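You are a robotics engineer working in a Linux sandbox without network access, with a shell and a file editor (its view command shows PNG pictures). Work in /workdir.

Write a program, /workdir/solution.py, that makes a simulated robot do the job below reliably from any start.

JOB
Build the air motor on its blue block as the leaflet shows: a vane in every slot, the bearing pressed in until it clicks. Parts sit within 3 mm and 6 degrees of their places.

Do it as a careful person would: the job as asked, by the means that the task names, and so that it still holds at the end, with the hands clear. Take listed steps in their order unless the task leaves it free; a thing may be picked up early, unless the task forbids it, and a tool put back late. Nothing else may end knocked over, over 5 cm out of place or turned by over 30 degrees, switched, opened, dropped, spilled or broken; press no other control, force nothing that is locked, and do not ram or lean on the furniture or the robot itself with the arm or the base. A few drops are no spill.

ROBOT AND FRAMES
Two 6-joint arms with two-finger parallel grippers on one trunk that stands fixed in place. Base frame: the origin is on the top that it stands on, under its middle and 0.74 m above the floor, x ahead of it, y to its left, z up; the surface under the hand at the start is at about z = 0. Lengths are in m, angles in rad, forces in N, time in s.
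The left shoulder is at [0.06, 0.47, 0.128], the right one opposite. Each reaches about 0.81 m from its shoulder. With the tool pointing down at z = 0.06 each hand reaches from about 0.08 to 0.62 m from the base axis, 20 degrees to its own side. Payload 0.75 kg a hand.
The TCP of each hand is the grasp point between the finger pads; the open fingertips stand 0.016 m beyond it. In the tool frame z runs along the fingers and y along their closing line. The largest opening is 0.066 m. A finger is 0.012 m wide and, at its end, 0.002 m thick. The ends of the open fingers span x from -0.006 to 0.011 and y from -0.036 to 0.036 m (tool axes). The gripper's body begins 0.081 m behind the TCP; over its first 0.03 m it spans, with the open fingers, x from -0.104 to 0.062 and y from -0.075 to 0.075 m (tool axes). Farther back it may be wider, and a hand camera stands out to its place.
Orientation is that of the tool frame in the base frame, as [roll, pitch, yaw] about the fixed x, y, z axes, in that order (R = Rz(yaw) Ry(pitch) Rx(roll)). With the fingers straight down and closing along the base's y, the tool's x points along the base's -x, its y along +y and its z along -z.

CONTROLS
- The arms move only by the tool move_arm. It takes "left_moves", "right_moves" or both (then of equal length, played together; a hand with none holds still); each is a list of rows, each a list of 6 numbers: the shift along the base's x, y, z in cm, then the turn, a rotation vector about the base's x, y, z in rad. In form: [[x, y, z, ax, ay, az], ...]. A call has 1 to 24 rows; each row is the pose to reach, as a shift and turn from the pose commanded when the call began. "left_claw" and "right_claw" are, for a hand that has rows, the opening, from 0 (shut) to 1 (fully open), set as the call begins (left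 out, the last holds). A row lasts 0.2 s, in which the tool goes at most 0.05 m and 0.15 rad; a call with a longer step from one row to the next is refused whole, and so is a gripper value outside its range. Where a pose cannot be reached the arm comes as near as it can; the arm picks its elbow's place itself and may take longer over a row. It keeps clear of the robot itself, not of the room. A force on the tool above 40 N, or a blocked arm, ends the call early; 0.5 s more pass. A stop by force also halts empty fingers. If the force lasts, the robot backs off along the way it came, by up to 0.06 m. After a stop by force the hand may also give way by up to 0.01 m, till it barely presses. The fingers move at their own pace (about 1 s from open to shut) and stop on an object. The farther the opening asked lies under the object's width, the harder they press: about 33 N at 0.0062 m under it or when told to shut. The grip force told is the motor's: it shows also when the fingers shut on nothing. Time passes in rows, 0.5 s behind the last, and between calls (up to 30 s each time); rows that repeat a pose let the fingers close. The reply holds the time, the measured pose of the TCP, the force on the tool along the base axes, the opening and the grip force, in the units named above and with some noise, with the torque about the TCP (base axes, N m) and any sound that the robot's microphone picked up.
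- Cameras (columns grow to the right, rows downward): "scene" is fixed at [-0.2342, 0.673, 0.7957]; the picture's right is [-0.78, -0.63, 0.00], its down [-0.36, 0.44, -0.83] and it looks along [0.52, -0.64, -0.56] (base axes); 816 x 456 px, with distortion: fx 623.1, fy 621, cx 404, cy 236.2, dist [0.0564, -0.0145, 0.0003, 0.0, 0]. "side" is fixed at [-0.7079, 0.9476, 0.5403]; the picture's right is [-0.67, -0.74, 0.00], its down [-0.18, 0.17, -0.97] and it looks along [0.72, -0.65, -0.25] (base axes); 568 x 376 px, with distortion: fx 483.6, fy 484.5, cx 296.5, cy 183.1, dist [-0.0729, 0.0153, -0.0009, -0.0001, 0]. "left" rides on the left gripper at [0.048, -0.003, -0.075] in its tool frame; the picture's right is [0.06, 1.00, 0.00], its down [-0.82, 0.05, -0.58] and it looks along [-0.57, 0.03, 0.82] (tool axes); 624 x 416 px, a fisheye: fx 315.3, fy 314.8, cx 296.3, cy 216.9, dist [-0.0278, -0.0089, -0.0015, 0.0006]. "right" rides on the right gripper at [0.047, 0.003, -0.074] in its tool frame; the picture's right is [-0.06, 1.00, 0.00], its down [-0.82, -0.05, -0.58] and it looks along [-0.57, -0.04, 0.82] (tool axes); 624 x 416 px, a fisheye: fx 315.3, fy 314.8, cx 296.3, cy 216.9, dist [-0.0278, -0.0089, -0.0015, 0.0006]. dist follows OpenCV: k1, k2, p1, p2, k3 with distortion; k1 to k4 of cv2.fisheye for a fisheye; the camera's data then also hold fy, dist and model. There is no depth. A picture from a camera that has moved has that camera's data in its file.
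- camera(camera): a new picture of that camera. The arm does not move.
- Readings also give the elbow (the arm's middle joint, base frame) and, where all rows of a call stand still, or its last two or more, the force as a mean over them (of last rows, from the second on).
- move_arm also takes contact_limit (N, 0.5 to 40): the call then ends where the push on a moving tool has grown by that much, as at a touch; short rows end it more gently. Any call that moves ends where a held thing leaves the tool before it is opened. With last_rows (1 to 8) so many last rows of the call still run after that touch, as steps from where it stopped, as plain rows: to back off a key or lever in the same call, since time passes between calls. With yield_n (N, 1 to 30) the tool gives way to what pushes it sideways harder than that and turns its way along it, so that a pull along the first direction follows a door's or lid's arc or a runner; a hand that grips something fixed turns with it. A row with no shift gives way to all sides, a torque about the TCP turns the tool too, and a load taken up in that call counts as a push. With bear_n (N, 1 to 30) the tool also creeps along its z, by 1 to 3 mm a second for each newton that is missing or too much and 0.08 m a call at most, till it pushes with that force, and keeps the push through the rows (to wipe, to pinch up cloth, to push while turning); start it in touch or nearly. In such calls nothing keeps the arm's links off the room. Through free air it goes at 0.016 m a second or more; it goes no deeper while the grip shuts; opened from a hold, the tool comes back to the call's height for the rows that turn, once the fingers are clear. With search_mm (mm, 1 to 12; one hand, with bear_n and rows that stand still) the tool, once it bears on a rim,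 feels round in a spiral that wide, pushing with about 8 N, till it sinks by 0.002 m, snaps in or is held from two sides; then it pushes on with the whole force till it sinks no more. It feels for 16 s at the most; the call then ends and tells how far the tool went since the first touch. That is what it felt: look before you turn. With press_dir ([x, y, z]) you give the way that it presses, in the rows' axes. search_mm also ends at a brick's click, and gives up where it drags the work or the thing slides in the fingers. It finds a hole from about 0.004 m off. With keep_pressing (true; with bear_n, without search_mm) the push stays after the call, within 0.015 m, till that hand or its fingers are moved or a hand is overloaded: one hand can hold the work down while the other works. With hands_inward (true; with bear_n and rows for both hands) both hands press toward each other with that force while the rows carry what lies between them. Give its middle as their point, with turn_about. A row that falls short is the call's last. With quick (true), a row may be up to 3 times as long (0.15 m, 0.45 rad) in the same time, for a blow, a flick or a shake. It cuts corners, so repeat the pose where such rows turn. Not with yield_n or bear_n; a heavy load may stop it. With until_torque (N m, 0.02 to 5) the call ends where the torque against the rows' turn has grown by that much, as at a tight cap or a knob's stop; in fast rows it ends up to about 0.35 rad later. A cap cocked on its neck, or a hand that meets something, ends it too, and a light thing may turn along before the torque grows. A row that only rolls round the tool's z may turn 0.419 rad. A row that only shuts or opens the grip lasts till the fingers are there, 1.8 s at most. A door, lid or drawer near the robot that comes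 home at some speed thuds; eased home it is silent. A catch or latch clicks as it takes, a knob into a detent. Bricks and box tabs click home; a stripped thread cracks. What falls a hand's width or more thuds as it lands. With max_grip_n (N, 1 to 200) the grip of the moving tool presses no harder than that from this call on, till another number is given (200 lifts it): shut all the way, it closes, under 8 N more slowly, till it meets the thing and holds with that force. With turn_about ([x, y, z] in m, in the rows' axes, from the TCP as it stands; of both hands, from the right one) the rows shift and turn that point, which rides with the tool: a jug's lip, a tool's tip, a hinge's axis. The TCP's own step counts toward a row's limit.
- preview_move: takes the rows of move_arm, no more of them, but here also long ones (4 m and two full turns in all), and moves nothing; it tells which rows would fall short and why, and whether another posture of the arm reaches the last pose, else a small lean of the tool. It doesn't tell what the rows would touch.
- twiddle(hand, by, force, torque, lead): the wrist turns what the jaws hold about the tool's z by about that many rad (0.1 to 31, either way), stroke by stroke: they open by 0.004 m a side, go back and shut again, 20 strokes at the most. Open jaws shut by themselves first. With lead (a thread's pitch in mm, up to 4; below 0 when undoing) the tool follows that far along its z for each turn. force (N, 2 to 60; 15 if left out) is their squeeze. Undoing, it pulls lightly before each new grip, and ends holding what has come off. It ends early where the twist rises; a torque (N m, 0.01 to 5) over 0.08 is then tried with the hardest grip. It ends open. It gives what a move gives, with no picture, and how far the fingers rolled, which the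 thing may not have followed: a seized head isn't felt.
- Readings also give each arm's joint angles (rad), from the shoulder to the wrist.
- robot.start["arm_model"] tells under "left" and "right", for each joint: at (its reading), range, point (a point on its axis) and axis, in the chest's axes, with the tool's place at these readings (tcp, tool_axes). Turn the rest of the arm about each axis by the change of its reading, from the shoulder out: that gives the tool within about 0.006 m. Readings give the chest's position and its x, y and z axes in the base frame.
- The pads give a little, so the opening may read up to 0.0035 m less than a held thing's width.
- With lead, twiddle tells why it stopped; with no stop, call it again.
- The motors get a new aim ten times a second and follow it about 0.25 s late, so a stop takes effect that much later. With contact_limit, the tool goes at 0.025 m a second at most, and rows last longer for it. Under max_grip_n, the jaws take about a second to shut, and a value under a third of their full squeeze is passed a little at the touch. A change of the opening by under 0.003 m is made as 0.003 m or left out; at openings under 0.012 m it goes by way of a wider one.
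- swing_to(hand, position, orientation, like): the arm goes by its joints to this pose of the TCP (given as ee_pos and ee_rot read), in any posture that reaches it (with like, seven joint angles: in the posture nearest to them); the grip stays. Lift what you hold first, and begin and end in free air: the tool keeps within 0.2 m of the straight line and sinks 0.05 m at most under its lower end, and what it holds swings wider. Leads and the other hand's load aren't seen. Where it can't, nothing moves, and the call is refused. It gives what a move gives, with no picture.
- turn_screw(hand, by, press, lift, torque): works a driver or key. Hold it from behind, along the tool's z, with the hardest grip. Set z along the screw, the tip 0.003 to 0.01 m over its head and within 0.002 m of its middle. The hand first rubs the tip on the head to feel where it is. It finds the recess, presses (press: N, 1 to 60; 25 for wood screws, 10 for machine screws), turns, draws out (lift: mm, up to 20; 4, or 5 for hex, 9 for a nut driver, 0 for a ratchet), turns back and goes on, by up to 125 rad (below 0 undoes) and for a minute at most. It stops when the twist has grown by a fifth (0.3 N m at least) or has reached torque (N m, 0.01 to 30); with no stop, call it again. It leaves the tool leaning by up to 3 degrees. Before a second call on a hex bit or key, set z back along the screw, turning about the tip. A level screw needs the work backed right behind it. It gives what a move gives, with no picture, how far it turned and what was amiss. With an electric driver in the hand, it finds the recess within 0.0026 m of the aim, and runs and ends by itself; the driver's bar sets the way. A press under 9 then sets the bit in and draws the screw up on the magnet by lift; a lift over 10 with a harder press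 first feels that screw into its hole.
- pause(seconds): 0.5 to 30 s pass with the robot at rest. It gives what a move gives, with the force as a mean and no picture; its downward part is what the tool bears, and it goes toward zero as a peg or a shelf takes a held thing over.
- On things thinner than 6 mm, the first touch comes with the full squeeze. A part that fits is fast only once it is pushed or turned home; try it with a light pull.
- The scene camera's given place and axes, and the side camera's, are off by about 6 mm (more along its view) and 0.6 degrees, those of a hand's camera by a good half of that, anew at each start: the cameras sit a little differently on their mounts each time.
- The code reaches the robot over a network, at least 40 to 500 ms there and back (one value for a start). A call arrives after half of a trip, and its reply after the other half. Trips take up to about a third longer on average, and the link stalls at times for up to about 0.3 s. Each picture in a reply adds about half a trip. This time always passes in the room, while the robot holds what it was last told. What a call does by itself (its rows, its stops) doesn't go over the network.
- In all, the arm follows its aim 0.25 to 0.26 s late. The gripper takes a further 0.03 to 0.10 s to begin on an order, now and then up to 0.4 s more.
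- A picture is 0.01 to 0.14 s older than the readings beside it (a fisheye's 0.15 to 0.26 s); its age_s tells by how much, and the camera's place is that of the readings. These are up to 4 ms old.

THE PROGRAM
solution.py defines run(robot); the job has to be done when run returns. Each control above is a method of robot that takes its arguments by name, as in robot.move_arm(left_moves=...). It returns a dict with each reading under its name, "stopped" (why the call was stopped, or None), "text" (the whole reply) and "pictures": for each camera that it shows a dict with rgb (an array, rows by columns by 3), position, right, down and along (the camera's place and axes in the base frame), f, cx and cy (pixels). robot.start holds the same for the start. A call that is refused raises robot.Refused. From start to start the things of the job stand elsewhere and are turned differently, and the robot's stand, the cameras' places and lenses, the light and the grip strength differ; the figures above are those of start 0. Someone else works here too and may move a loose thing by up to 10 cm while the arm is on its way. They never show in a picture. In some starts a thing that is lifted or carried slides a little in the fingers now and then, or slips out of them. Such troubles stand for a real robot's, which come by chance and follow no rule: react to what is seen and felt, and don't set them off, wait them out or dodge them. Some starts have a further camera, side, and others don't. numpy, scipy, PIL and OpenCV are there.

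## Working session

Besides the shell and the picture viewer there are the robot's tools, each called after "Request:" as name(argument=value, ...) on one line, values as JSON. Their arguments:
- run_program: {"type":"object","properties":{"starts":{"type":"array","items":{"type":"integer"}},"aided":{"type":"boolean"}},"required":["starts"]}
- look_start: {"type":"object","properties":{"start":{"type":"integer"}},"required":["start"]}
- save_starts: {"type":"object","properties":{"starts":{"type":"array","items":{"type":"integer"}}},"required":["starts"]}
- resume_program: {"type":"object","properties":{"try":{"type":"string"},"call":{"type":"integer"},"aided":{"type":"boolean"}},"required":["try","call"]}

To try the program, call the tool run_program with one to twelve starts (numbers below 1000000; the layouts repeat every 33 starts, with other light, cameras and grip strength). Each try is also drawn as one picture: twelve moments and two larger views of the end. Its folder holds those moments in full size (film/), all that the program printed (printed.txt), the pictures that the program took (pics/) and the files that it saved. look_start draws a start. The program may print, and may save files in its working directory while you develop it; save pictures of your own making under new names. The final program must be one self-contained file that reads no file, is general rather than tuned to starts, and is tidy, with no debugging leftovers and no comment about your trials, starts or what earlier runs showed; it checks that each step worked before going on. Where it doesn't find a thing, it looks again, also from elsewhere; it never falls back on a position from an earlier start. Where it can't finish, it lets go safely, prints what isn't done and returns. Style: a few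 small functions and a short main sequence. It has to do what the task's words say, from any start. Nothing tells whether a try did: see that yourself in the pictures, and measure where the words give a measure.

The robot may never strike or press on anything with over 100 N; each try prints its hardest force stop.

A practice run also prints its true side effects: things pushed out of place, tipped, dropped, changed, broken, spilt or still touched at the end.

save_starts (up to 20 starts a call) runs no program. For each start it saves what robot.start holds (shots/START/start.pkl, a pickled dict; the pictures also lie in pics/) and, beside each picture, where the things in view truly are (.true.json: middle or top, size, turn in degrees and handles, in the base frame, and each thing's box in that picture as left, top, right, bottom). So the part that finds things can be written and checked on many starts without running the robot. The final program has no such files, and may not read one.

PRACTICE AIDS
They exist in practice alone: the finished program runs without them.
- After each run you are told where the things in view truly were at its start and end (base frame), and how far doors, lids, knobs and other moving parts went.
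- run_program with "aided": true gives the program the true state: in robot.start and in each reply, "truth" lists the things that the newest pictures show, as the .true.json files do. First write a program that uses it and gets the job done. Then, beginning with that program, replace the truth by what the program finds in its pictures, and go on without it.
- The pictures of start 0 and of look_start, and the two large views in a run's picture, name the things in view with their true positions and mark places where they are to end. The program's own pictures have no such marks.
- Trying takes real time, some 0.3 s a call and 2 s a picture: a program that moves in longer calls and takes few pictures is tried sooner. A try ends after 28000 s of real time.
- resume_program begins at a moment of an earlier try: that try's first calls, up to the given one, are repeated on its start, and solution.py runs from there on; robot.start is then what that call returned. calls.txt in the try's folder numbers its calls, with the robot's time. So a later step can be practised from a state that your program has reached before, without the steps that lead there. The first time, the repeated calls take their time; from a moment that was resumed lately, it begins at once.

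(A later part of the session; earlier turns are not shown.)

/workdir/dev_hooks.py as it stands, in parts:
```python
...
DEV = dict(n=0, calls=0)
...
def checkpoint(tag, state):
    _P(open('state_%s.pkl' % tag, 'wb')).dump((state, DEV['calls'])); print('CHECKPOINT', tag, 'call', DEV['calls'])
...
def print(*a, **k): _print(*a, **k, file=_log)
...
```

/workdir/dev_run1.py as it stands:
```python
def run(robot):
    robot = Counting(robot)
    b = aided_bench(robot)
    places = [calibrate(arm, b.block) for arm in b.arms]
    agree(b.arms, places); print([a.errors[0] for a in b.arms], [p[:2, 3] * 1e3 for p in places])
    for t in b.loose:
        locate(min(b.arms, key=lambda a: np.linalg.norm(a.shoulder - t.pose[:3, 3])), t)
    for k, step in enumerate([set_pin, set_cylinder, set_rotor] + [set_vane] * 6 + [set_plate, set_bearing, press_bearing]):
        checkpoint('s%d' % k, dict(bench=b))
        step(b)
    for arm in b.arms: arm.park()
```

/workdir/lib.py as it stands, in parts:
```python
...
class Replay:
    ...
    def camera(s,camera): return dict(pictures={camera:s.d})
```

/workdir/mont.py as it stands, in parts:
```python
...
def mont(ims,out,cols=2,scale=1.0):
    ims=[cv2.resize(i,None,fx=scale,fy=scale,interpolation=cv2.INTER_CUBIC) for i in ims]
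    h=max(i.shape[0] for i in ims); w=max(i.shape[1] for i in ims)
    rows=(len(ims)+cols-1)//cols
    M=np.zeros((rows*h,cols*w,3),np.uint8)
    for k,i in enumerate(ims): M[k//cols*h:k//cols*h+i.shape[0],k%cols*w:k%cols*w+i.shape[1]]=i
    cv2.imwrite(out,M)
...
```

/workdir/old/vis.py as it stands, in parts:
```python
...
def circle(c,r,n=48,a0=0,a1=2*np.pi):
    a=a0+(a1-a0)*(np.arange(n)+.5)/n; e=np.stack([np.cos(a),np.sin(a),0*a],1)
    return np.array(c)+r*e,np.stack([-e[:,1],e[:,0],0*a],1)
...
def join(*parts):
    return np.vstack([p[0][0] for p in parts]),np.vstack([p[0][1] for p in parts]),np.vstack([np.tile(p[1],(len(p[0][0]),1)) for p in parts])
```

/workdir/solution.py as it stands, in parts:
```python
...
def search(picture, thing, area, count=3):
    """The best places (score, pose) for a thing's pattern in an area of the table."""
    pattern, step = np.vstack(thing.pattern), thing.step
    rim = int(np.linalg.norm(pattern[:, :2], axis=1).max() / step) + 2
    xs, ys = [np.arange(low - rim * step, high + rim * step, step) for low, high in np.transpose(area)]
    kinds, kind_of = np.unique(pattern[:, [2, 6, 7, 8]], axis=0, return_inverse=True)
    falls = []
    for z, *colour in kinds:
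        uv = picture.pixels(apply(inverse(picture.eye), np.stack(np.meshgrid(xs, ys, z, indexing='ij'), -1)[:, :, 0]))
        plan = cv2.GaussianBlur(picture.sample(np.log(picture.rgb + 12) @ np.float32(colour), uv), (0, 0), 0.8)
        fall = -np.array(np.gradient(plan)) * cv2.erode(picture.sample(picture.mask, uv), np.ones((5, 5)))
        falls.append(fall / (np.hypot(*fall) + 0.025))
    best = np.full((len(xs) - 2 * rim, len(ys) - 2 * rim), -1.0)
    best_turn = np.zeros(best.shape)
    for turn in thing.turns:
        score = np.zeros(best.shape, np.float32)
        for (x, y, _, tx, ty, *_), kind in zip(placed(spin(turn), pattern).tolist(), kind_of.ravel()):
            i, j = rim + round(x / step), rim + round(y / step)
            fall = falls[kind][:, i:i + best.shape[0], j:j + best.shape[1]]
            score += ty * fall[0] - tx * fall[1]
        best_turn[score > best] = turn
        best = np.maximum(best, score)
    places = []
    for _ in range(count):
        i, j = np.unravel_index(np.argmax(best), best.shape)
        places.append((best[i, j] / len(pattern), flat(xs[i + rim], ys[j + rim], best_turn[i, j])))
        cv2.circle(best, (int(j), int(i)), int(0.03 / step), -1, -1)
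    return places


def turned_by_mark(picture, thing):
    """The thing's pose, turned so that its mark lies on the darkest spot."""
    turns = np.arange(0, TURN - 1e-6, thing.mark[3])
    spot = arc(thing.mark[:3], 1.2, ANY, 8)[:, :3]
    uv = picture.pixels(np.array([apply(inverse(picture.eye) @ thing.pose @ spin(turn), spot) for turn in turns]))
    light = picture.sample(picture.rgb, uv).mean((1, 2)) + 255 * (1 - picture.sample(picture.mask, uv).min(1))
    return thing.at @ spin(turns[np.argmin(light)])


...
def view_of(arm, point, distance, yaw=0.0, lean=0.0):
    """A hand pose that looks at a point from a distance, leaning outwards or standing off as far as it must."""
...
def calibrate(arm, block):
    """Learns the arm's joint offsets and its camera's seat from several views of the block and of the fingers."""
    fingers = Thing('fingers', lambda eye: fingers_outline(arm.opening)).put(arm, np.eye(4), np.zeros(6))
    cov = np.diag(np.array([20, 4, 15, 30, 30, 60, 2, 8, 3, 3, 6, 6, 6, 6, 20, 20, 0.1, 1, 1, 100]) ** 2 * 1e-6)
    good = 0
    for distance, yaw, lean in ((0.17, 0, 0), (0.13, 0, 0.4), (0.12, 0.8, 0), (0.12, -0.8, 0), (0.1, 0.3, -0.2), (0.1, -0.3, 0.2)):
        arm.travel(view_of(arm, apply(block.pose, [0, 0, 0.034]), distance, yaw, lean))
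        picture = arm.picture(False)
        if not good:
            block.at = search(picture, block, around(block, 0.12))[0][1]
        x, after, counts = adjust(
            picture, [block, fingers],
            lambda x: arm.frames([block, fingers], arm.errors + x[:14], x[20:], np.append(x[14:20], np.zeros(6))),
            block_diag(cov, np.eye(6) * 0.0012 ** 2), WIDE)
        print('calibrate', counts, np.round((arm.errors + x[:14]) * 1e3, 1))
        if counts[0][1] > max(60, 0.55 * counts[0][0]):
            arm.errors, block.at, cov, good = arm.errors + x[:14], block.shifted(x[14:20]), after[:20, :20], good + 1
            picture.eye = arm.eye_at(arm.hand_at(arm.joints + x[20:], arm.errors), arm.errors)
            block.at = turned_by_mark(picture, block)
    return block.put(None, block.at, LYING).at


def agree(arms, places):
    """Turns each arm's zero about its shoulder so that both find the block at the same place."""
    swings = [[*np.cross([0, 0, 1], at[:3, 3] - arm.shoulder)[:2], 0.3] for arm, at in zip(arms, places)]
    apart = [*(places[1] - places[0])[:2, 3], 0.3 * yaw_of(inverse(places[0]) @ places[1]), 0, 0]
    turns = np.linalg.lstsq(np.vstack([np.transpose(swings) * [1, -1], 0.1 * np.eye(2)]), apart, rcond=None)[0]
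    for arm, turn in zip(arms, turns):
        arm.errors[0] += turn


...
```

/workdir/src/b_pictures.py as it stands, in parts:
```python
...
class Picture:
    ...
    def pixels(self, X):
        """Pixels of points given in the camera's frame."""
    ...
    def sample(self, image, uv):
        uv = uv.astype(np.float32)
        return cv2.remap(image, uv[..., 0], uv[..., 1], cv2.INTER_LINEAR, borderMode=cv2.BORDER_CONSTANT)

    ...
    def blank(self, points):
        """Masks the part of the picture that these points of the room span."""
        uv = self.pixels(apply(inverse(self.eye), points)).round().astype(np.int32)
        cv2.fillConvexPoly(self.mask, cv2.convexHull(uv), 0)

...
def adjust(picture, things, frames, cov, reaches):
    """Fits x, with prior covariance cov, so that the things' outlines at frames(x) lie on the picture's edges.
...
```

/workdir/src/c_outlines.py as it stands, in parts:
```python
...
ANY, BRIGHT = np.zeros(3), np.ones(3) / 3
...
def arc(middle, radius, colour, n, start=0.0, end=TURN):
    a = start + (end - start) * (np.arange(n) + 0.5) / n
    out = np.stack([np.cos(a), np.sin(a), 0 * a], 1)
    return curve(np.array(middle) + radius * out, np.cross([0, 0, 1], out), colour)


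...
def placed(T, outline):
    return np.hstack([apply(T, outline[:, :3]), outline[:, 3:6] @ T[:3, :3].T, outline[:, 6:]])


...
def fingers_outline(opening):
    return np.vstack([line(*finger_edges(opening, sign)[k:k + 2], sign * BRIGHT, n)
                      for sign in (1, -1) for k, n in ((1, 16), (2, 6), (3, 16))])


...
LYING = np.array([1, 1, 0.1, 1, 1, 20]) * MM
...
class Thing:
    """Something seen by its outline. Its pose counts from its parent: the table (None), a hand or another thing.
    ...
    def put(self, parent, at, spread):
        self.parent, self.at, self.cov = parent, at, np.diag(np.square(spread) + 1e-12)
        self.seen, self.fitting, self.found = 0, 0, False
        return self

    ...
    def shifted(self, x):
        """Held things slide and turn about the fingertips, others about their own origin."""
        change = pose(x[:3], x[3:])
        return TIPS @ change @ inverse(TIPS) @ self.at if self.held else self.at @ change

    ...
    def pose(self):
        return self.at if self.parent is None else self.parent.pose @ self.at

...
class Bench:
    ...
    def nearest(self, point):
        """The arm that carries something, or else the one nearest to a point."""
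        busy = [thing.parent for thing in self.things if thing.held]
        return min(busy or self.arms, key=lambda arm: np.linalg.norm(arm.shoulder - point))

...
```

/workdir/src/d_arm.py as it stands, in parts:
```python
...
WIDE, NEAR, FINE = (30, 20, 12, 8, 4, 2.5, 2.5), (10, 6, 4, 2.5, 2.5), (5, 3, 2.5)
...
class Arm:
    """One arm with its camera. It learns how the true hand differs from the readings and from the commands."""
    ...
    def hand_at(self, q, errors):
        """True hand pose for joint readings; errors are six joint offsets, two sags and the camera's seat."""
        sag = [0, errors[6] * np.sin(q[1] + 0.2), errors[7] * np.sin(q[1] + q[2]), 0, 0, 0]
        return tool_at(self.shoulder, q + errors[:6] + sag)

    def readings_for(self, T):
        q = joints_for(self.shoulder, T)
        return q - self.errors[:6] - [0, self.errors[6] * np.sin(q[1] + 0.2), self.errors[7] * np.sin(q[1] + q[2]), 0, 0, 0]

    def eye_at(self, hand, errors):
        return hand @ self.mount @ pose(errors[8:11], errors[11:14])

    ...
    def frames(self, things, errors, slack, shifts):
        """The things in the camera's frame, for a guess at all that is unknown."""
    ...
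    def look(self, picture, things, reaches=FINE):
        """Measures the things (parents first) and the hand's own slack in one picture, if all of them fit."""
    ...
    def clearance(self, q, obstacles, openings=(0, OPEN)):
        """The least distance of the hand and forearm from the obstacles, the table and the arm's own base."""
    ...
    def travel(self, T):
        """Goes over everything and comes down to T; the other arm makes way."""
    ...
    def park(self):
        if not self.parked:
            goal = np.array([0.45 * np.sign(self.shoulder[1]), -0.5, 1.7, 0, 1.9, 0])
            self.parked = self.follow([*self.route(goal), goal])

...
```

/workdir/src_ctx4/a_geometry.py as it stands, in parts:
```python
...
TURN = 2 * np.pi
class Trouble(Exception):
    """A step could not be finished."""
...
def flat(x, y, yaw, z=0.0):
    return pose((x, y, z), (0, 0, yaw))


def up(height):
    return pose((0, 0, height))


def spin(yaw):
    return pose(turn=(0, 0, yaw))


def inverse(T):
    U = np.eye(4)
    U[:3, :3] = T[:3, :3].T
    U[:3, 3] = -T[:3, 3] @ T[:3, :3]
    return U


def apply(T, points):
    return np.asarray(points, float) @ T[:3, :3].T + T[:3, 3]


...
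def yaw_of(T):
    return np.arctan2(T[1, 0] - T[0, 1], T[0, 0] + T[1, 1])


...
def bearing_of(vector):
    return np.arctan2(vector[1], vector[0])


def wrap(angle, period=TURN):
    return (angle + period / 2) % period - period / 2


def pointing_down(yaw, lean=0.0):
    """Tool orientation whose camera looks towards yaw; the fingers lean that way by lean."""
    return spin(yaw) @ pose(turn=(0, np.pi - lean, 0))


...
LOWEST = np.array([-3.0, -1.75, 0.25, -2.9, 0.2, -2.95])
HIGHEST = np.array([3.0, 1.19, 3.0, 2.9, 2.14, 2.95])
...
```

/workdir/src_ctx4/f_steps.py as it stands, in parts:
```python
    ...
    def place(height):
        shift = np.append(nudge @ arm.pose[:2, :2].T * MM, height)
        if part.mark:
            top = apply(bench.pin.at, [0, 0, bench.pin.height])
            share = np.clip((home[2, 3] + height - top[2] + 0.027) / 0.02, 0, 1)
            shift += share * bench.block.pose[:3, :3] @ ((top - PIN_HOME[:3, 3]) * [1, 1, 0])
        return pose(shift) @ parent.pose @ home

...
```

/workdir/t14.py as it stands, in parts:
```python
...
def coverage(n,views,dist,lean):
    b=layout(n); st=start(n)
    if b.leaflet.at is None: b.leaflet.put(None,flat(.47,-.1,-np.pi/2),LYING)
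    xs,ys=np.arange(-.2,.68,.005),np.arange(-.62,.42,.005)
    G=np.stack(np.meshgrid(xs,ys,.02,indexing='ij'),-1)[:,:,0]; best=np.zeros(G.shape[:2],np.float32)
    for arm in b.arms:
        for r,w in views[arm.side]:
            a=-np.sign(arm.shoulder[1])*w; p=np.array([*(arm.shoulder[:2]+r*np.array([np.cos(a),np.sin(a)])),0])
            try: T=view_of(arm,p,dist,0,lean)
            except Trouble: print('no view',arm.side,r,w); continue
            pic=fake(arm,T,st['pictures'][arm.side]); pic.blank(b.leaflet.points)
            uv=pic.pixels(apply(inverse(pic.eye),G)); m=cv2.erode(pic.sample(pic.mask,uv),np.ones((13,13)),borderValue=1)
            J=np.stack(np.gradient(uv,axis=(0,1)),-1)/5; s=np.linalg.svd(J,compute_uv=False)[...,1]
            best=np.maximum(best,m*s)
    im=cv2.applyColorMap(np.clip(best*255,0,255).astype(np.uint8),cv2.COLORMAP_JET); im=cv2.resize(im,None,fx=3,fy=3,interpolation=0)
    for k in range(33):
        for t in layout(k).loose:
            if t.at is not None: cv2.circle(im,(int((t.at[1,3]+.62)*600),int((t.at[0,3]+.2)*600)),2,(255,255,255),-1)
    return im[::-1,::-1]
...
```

View /workdir/v/a.png

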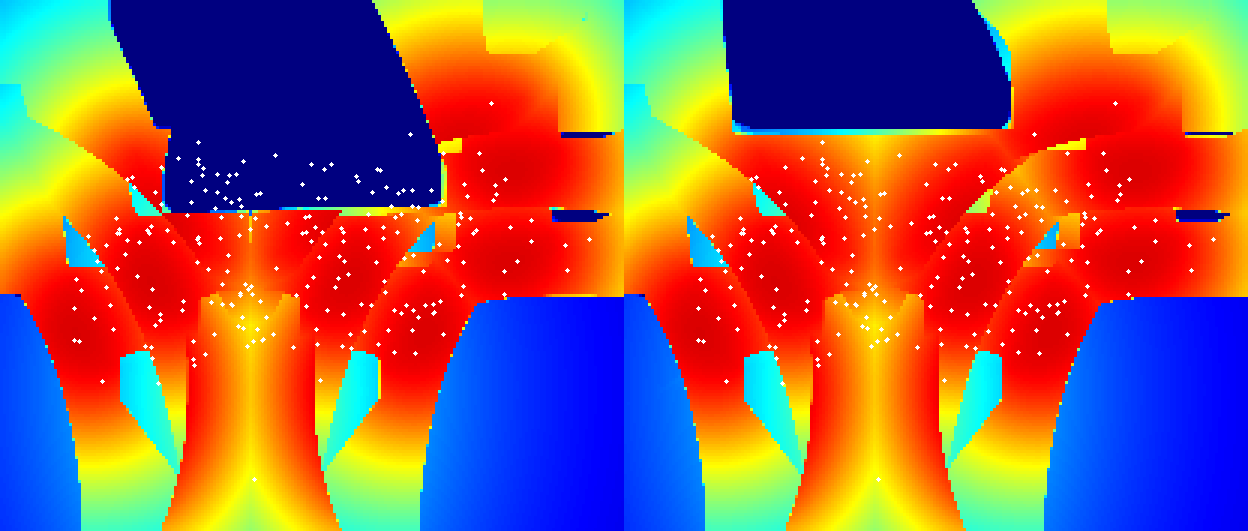

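```bash
cd /workdir; cat > src/e_finding.py <<'E'
# ---------------------------------------------------------------- finding things

TABLE = np.array([(-0.2, -0.62), (0.68, 0.4)])
OUTLOOKS = ((0.22, -0.46), (0.37, -0.47), (0.48, -0.33), (0.28, -0.3), (0.11, -0.31), (0.07, -0.18), (0.3, -0.14), (0.14, -0.08),
            (0.11, 0.31), (0.26, 0.29), (0.34, 0.17), (0.14, 0.17), (-0.06, 0.09))


def search(picture, thing, area, count=3):
    """The best places (score, pose) for a thing's pattern in an area of the table."""
    pattern, step = np.vstack(thing.pattern), thing.step
    rim = int(np.linalg.norm(pattern[:, :2], axis=1).max() / step) + 2
    xs, ys = [np.arange(low - rim * step, high + rim * step, step) for low, high in np.transpose(area)]
    kinds, kind_of = np.unique(pattern[:, [2, 6, 7, 8]], axis=0, return_inverse=True)
    falls = []
    for z, *colour in kinds:
        uv = picture.pixels(apply(inverse(picture.eye), np.stack(np.meshgrid(xs, ys, z, indexing='ij'), -1)[:, :, 0]))
        plan = cv2.GaussianBlur(picture.sample(np.log(picture.rgb + 12) @ np.float32(colour), uv), (0, 0), 0.8)
        fall = -np.array(np.gradient(plan)) * cv2.erode(picture.sample(picture.mask, uv), np.ones((5, 5)))
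        falls.append(fall / (np.hypot(*fall) + 0.025))
    best = np.full((len(xs) - 2 * rim, len(ys) - 2 * rim), -1.0)
    best_turn = np.zeros(best.shape)
    for turn in thing.turns:
        score = np.zeros(best.shape, np.float32)
        for (x, y, _, tx, ty, *_), kind in zip(placed(spin(turn), pattern).tolist(), kind_of.ravel()):
            i, j = rim + round(x / step), rim + round(y / step)
            fall = falls[kind][:, i:i + best.shape[0], j:j + best.shape[1]]
            score += ty * fall[0] - tx * fall[1]
        best_turn[score > best] = turn
        best = np.maximum(best, score)
    places = []
    for _ in range(count):
        i, j = np.unravel_index(np.argmax(best), best.shape)
        places.append((best[i, j] / len(pattern), flat(xs[i + rim], ys[j + rim], best_turn[i, j])))
        cv2.circle(best, (int(j), int(i)), int(0.03 / step), -1, -1)
    return places


def around(point, reach):
    return np.clip(point[:2] + np.array([[-reach], [reach]]), *TABLE)


def turned_by_mark(picture, thing):
    """The thing's pose, turned so that its mark lies on the darkest spot."""
    turns = np.arange(0, TURN - 1e-6, thing.mark[3])
    spot = arc(thing.mark[:3], 1.2, ANY, 8)[:, :3]
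    uv = picture.pixels(np.array([apply(inverse(picture.eye) @ thing.pose @ spin(turn), spot) for turn in turns]))
    light = picture.sample(picture.rgb, uv).mean((1, 2)) + 255 * (1 - picture.sample(picture.mask, uv).min(1))
    return thing.at @ spin(turns[np.argmin(light)])


def reachable(arm, T):
    q = arm.readings_for(T)
    return bool(np.all((q > LOWEST + 0.08) & (q < HIGHEST - 0.05)))


def look_at(arm, point, distance, yaw=0.0, lean=0.0):
    """Points the hand at a place from a distance, leaning outwards or standing off as far as it must."""
    outward, obstacles = bearing_of(point - arm.shoulder), arm.bench.obstacles()
    for further in (0, 0.04, 0.09, 0.15):
        for more in np.arange(0, 1.05 - lean, 0.1):
            T = pose(point) @ spin(outward) @ pose(turn=(0, -more, 0)) @ pointing_down(yaw, lean) @ up(-distance - further)
            if reachable(arm, T) and reachable(arm, up(0.025) @ T) and T[2, 3] > 0.12 \
                    and arm.clearance(arm.readings_for(T), obstacles) > 0.035:
                arm.travel(T)
                return True
    return False


def spot(arm, thing, reach):
    """Seeks a loose thing in a new picture, within reach of where it was."""
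    picture, before = arm.picture(), thing.at
    for score, at in search(picture, thing, around(before[:3, 3], reach)):
        at = at @ spin(np.pi * (abs(yaw_of(inverse(before) @ at)) > np.pi / 2))
        if arm.look(picture, [thing.put(None, at, LYING * [2, 2, 1, 1, 1, 3])], NEAR) and thing.mark:
            arm.look(picture, [thing.put(None, turned_by_mark(picture, thing), LYING)])
        print(' spot', thing.name, round(score, 2), thing.seen, thing.fitting, (thing.at - before)[:2, 3] * 1e3, off_truth(thing))  #D
        if thing.found and thing.share > 0.6 and score > 0.25:
            return True
    thing.put(None, before, LYING)
    return False


def locate(bench, thing):
    """Finds a loose thing anew: from close by, from further off if it is not there, and at last on the whole table."""
    arm = bench.nearest(thing.pose[:3, 3])
    for distance, reach, yaw in ((0.1, 0.04, 0), (0.22, 0.13, 0), (0.2, 0.13, 1)):
        if look_at(arm, apply(thing.pose, [0, 0, 0.03]), distance, yaw) and spot(arm, thing, reach):
            if reach < 0.1 or look_at(arm, apply(thing.pose, [0, 0, 0.03]), 0.1) and spot(arm, thing, 0.02):
                return
    survey(bench, [thing])


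def outlook(bench, point, yaw):
    arm = bench.nearest(point)
    return [(point, arm.picture())] if look_at(arm, point, 0.28, yaw, -0.15) else []


def seek(bench, thing, views):
    """Checks the likeliest places in the views from close by."""
    places, tried = [], []
    for point, picture in views:
        for other in bench.things:
            if other.known and other.parent is None:
                picture.blank(other.points)
        places += search(picture, thing, around(point, 0.27))
    print('seek', thing.name, [(round(s, 2), near_truth(thing, at)) for s, at in sorted(places, key=lambda place: -place[0])[:6]])  #D
    for _, at in sorted(places, key=lambda place: -place[0]):
        if len(tried) < 4 and all(np.linalg.norm((at - other)[:2, 3]) > 0.02 for other in tried):
            tried.append(at)
            arm = bench.nearest(at[:3, 3])
            if look_at(arm, apply(at, [0, 0, 0.03]), 0.1) and spot(arm, thing.put(None, at, LYING), 0.025):
                return
    thing.put(None, None, LYING)


def survey(bench, things):
    """Looks over the whole table for the things, and once more with the hands turned."""
    for thing in things:
        thing.put(None, None, LYING)
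    for yaw in (0, 0.9):
        views = [view for x, y in OUTLOOKS for view in outlook(bench, np.array([x, y, 0]), yaw)]
        checkpoint('views%d' % DEV['calls'], dict(bench=bench, views=small(views)))  #D
        for thing in things:
            if not thing.known:
                seek(bench, thing, views)
        if all(thing.known for thing in things):
            return
    raise Trouble('the ' + ' and the '.join(thing.name for thing in things if not thing.known) + ' cannot be found')


def calibrate(arm, block):
    """Learns the arm's joint offsets and its camera's seat from several views of the block and of the fingers."""
    fingers = Thing('fingers', lambda eye: fingers_outline(arm.opening)).put(arm, np.eye(4), np.zeros(6))
    cov = np.diag(np.array([20, 4, 15, 30, 30, 60, 2, 8, 3, 3, 6, 6, 6, 6, 20, 20, 0.1, 1, 1, 100]) ** 2 * 1e-6)
    arm.errors, good = np.zeros(14), 0
    for distance, yaw, lean in ((0.17, 0, 0), (0.13, 0, 0.4), (0.12, 0.8, 0), (0.12, -0.8, 0), (0.1, 0.3, -0.2), (0.1, -0.3, 0.2)):
        if not look_at(arm, apply(block.pose, [0, 0, 0.034]), distance, yaw, lean):
            continue
        picture = arm.picture(False)
        if not good:
            block.at = search(picture, block, around(block.pose[:3, 3], 0.12))[0][1]
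        x, after, counts = adjust(
            picture, [block, fingers],
            lambda x: arm.frames([block, fingers], arm.errors + x[:14], x[20:], np.append(x[14:20], np.zeros(6))),
            block_diag(cov, np.eye(6) * 0.0012 ** 2), WIDE)
        print('calibrate', counts, np.round((arm.errors + x[:14]) * 1e3).astype(int))  #D
        if counts[0][1] > max(60, 0.55 * counts[0][0]):
            arm.errors, block.at, cov, good = arm.errors + x[:14], block.shifted(x[14:20]), after[:20, :20], good + 1
            picture.eye = arm.eye_at(arm.hand_at(arm.joints + x[20:], arm.errors), arm.errors)
            block.at = turned_by_mark(picture, block)
    return block.put(None, block.at, LYING).at if good > 3 else None


def agree(arms, places):
    """Turns each arm's zero about its shoulder so that both find the block at the same place."""
    swings = [[*np.cross([0, 0, 1], at[:3, 3] - arm.shoulder)[:2], 0.3] for arm, at in zip(arms, places)]
    apart = [*(places[1] - places[0])[:2, 3], 0.3 * wrap(yaw_of(inverse(places[0]) @ places[1]), np.pi), 0, 0]
    turns = np.linalg.lstsq(np.vstack([np.transpose(swings) * [1, -1], 0.1 * np.eye(2)]), apart, rcond=None)[0]
    for arm, turn in zip(arms, turns):
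        arm.errors[0] += turn


def overview(bench):
    """Finds the leaflet and the block roughly with the scene camera, before and after the arms make way."""
    for _ in range(2):
        scene = Picture(bench.robot.camera(camera='scene')['pictures']['scene'])
        for thing in (bench.leaflet, bench.block):
            thing.put(None, search(scene, thing, TABLE)[0][1], LYING)
            print('overview', thing.name, off_truth(thing))  #D
        for arm in bench.arms:
            arm.park()


def get_bearings(bench):
    """Calibrates both arms on the block."""
    block, rough = bench.block, bench.block.pose
    arms = sorted(bench.arms, key=lambda arm: -np.linalg.norm(arm.shoulder - rough[:3, 3]))
    places = [calibrate(arm, block) for arm in arms]
    if any(at is None for at in places):
        survey(bench, [block])
        raise Trouble('the block cannot be measured')
    agree(arms, places)
    block.mark = None
    locate(bench, block)
    bench.leaflet.at = pose(np.clip((block.pose - rough)[:3, 3], -0.03, 0.03)) @ bench.leaflet.at
    print('leaflet', off_truth(bench.leaflet))  #D


def find_parts(bench):
    survey(bench, [thing for thing in bench.loose if not thing.known])
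E
python - <<'E'
import re
s=open('/workdir/t14.py').read()
s=s.replace('''    for arm in b.arms:
        for r,w in views[arm.side]:
            a=-np.sign(arm.shoulder[1])*w; p=np.array([*(arm.shoulder[:2]+r*np.array([np.cos(a),np.sin(a)])),0])
            try: T=view_of(arm,p,dist,0,lean)
            except Trouble: print('no view',arm.side,r,w); continue
''','''    Arm.travel=lambda s,T: setattr(s,'T',T)
    if 1:
        for x,y in OUTLOOKS:
            p=np.array([x,y,0]); arm=b.nearest(p)
            if not look_at(arm,p,dist,views,lean): print('no view',x,y); continue
            T=arm.T
''')
s=s[:s.index('V=[')]+"mont([coverage(19,y,.28,-.15) for y in (0,.9)],'v/a.png',2)\n"
open('/workdir/t14.py','w').write(s)
E
python t14.py
```

```text
(no output)
```

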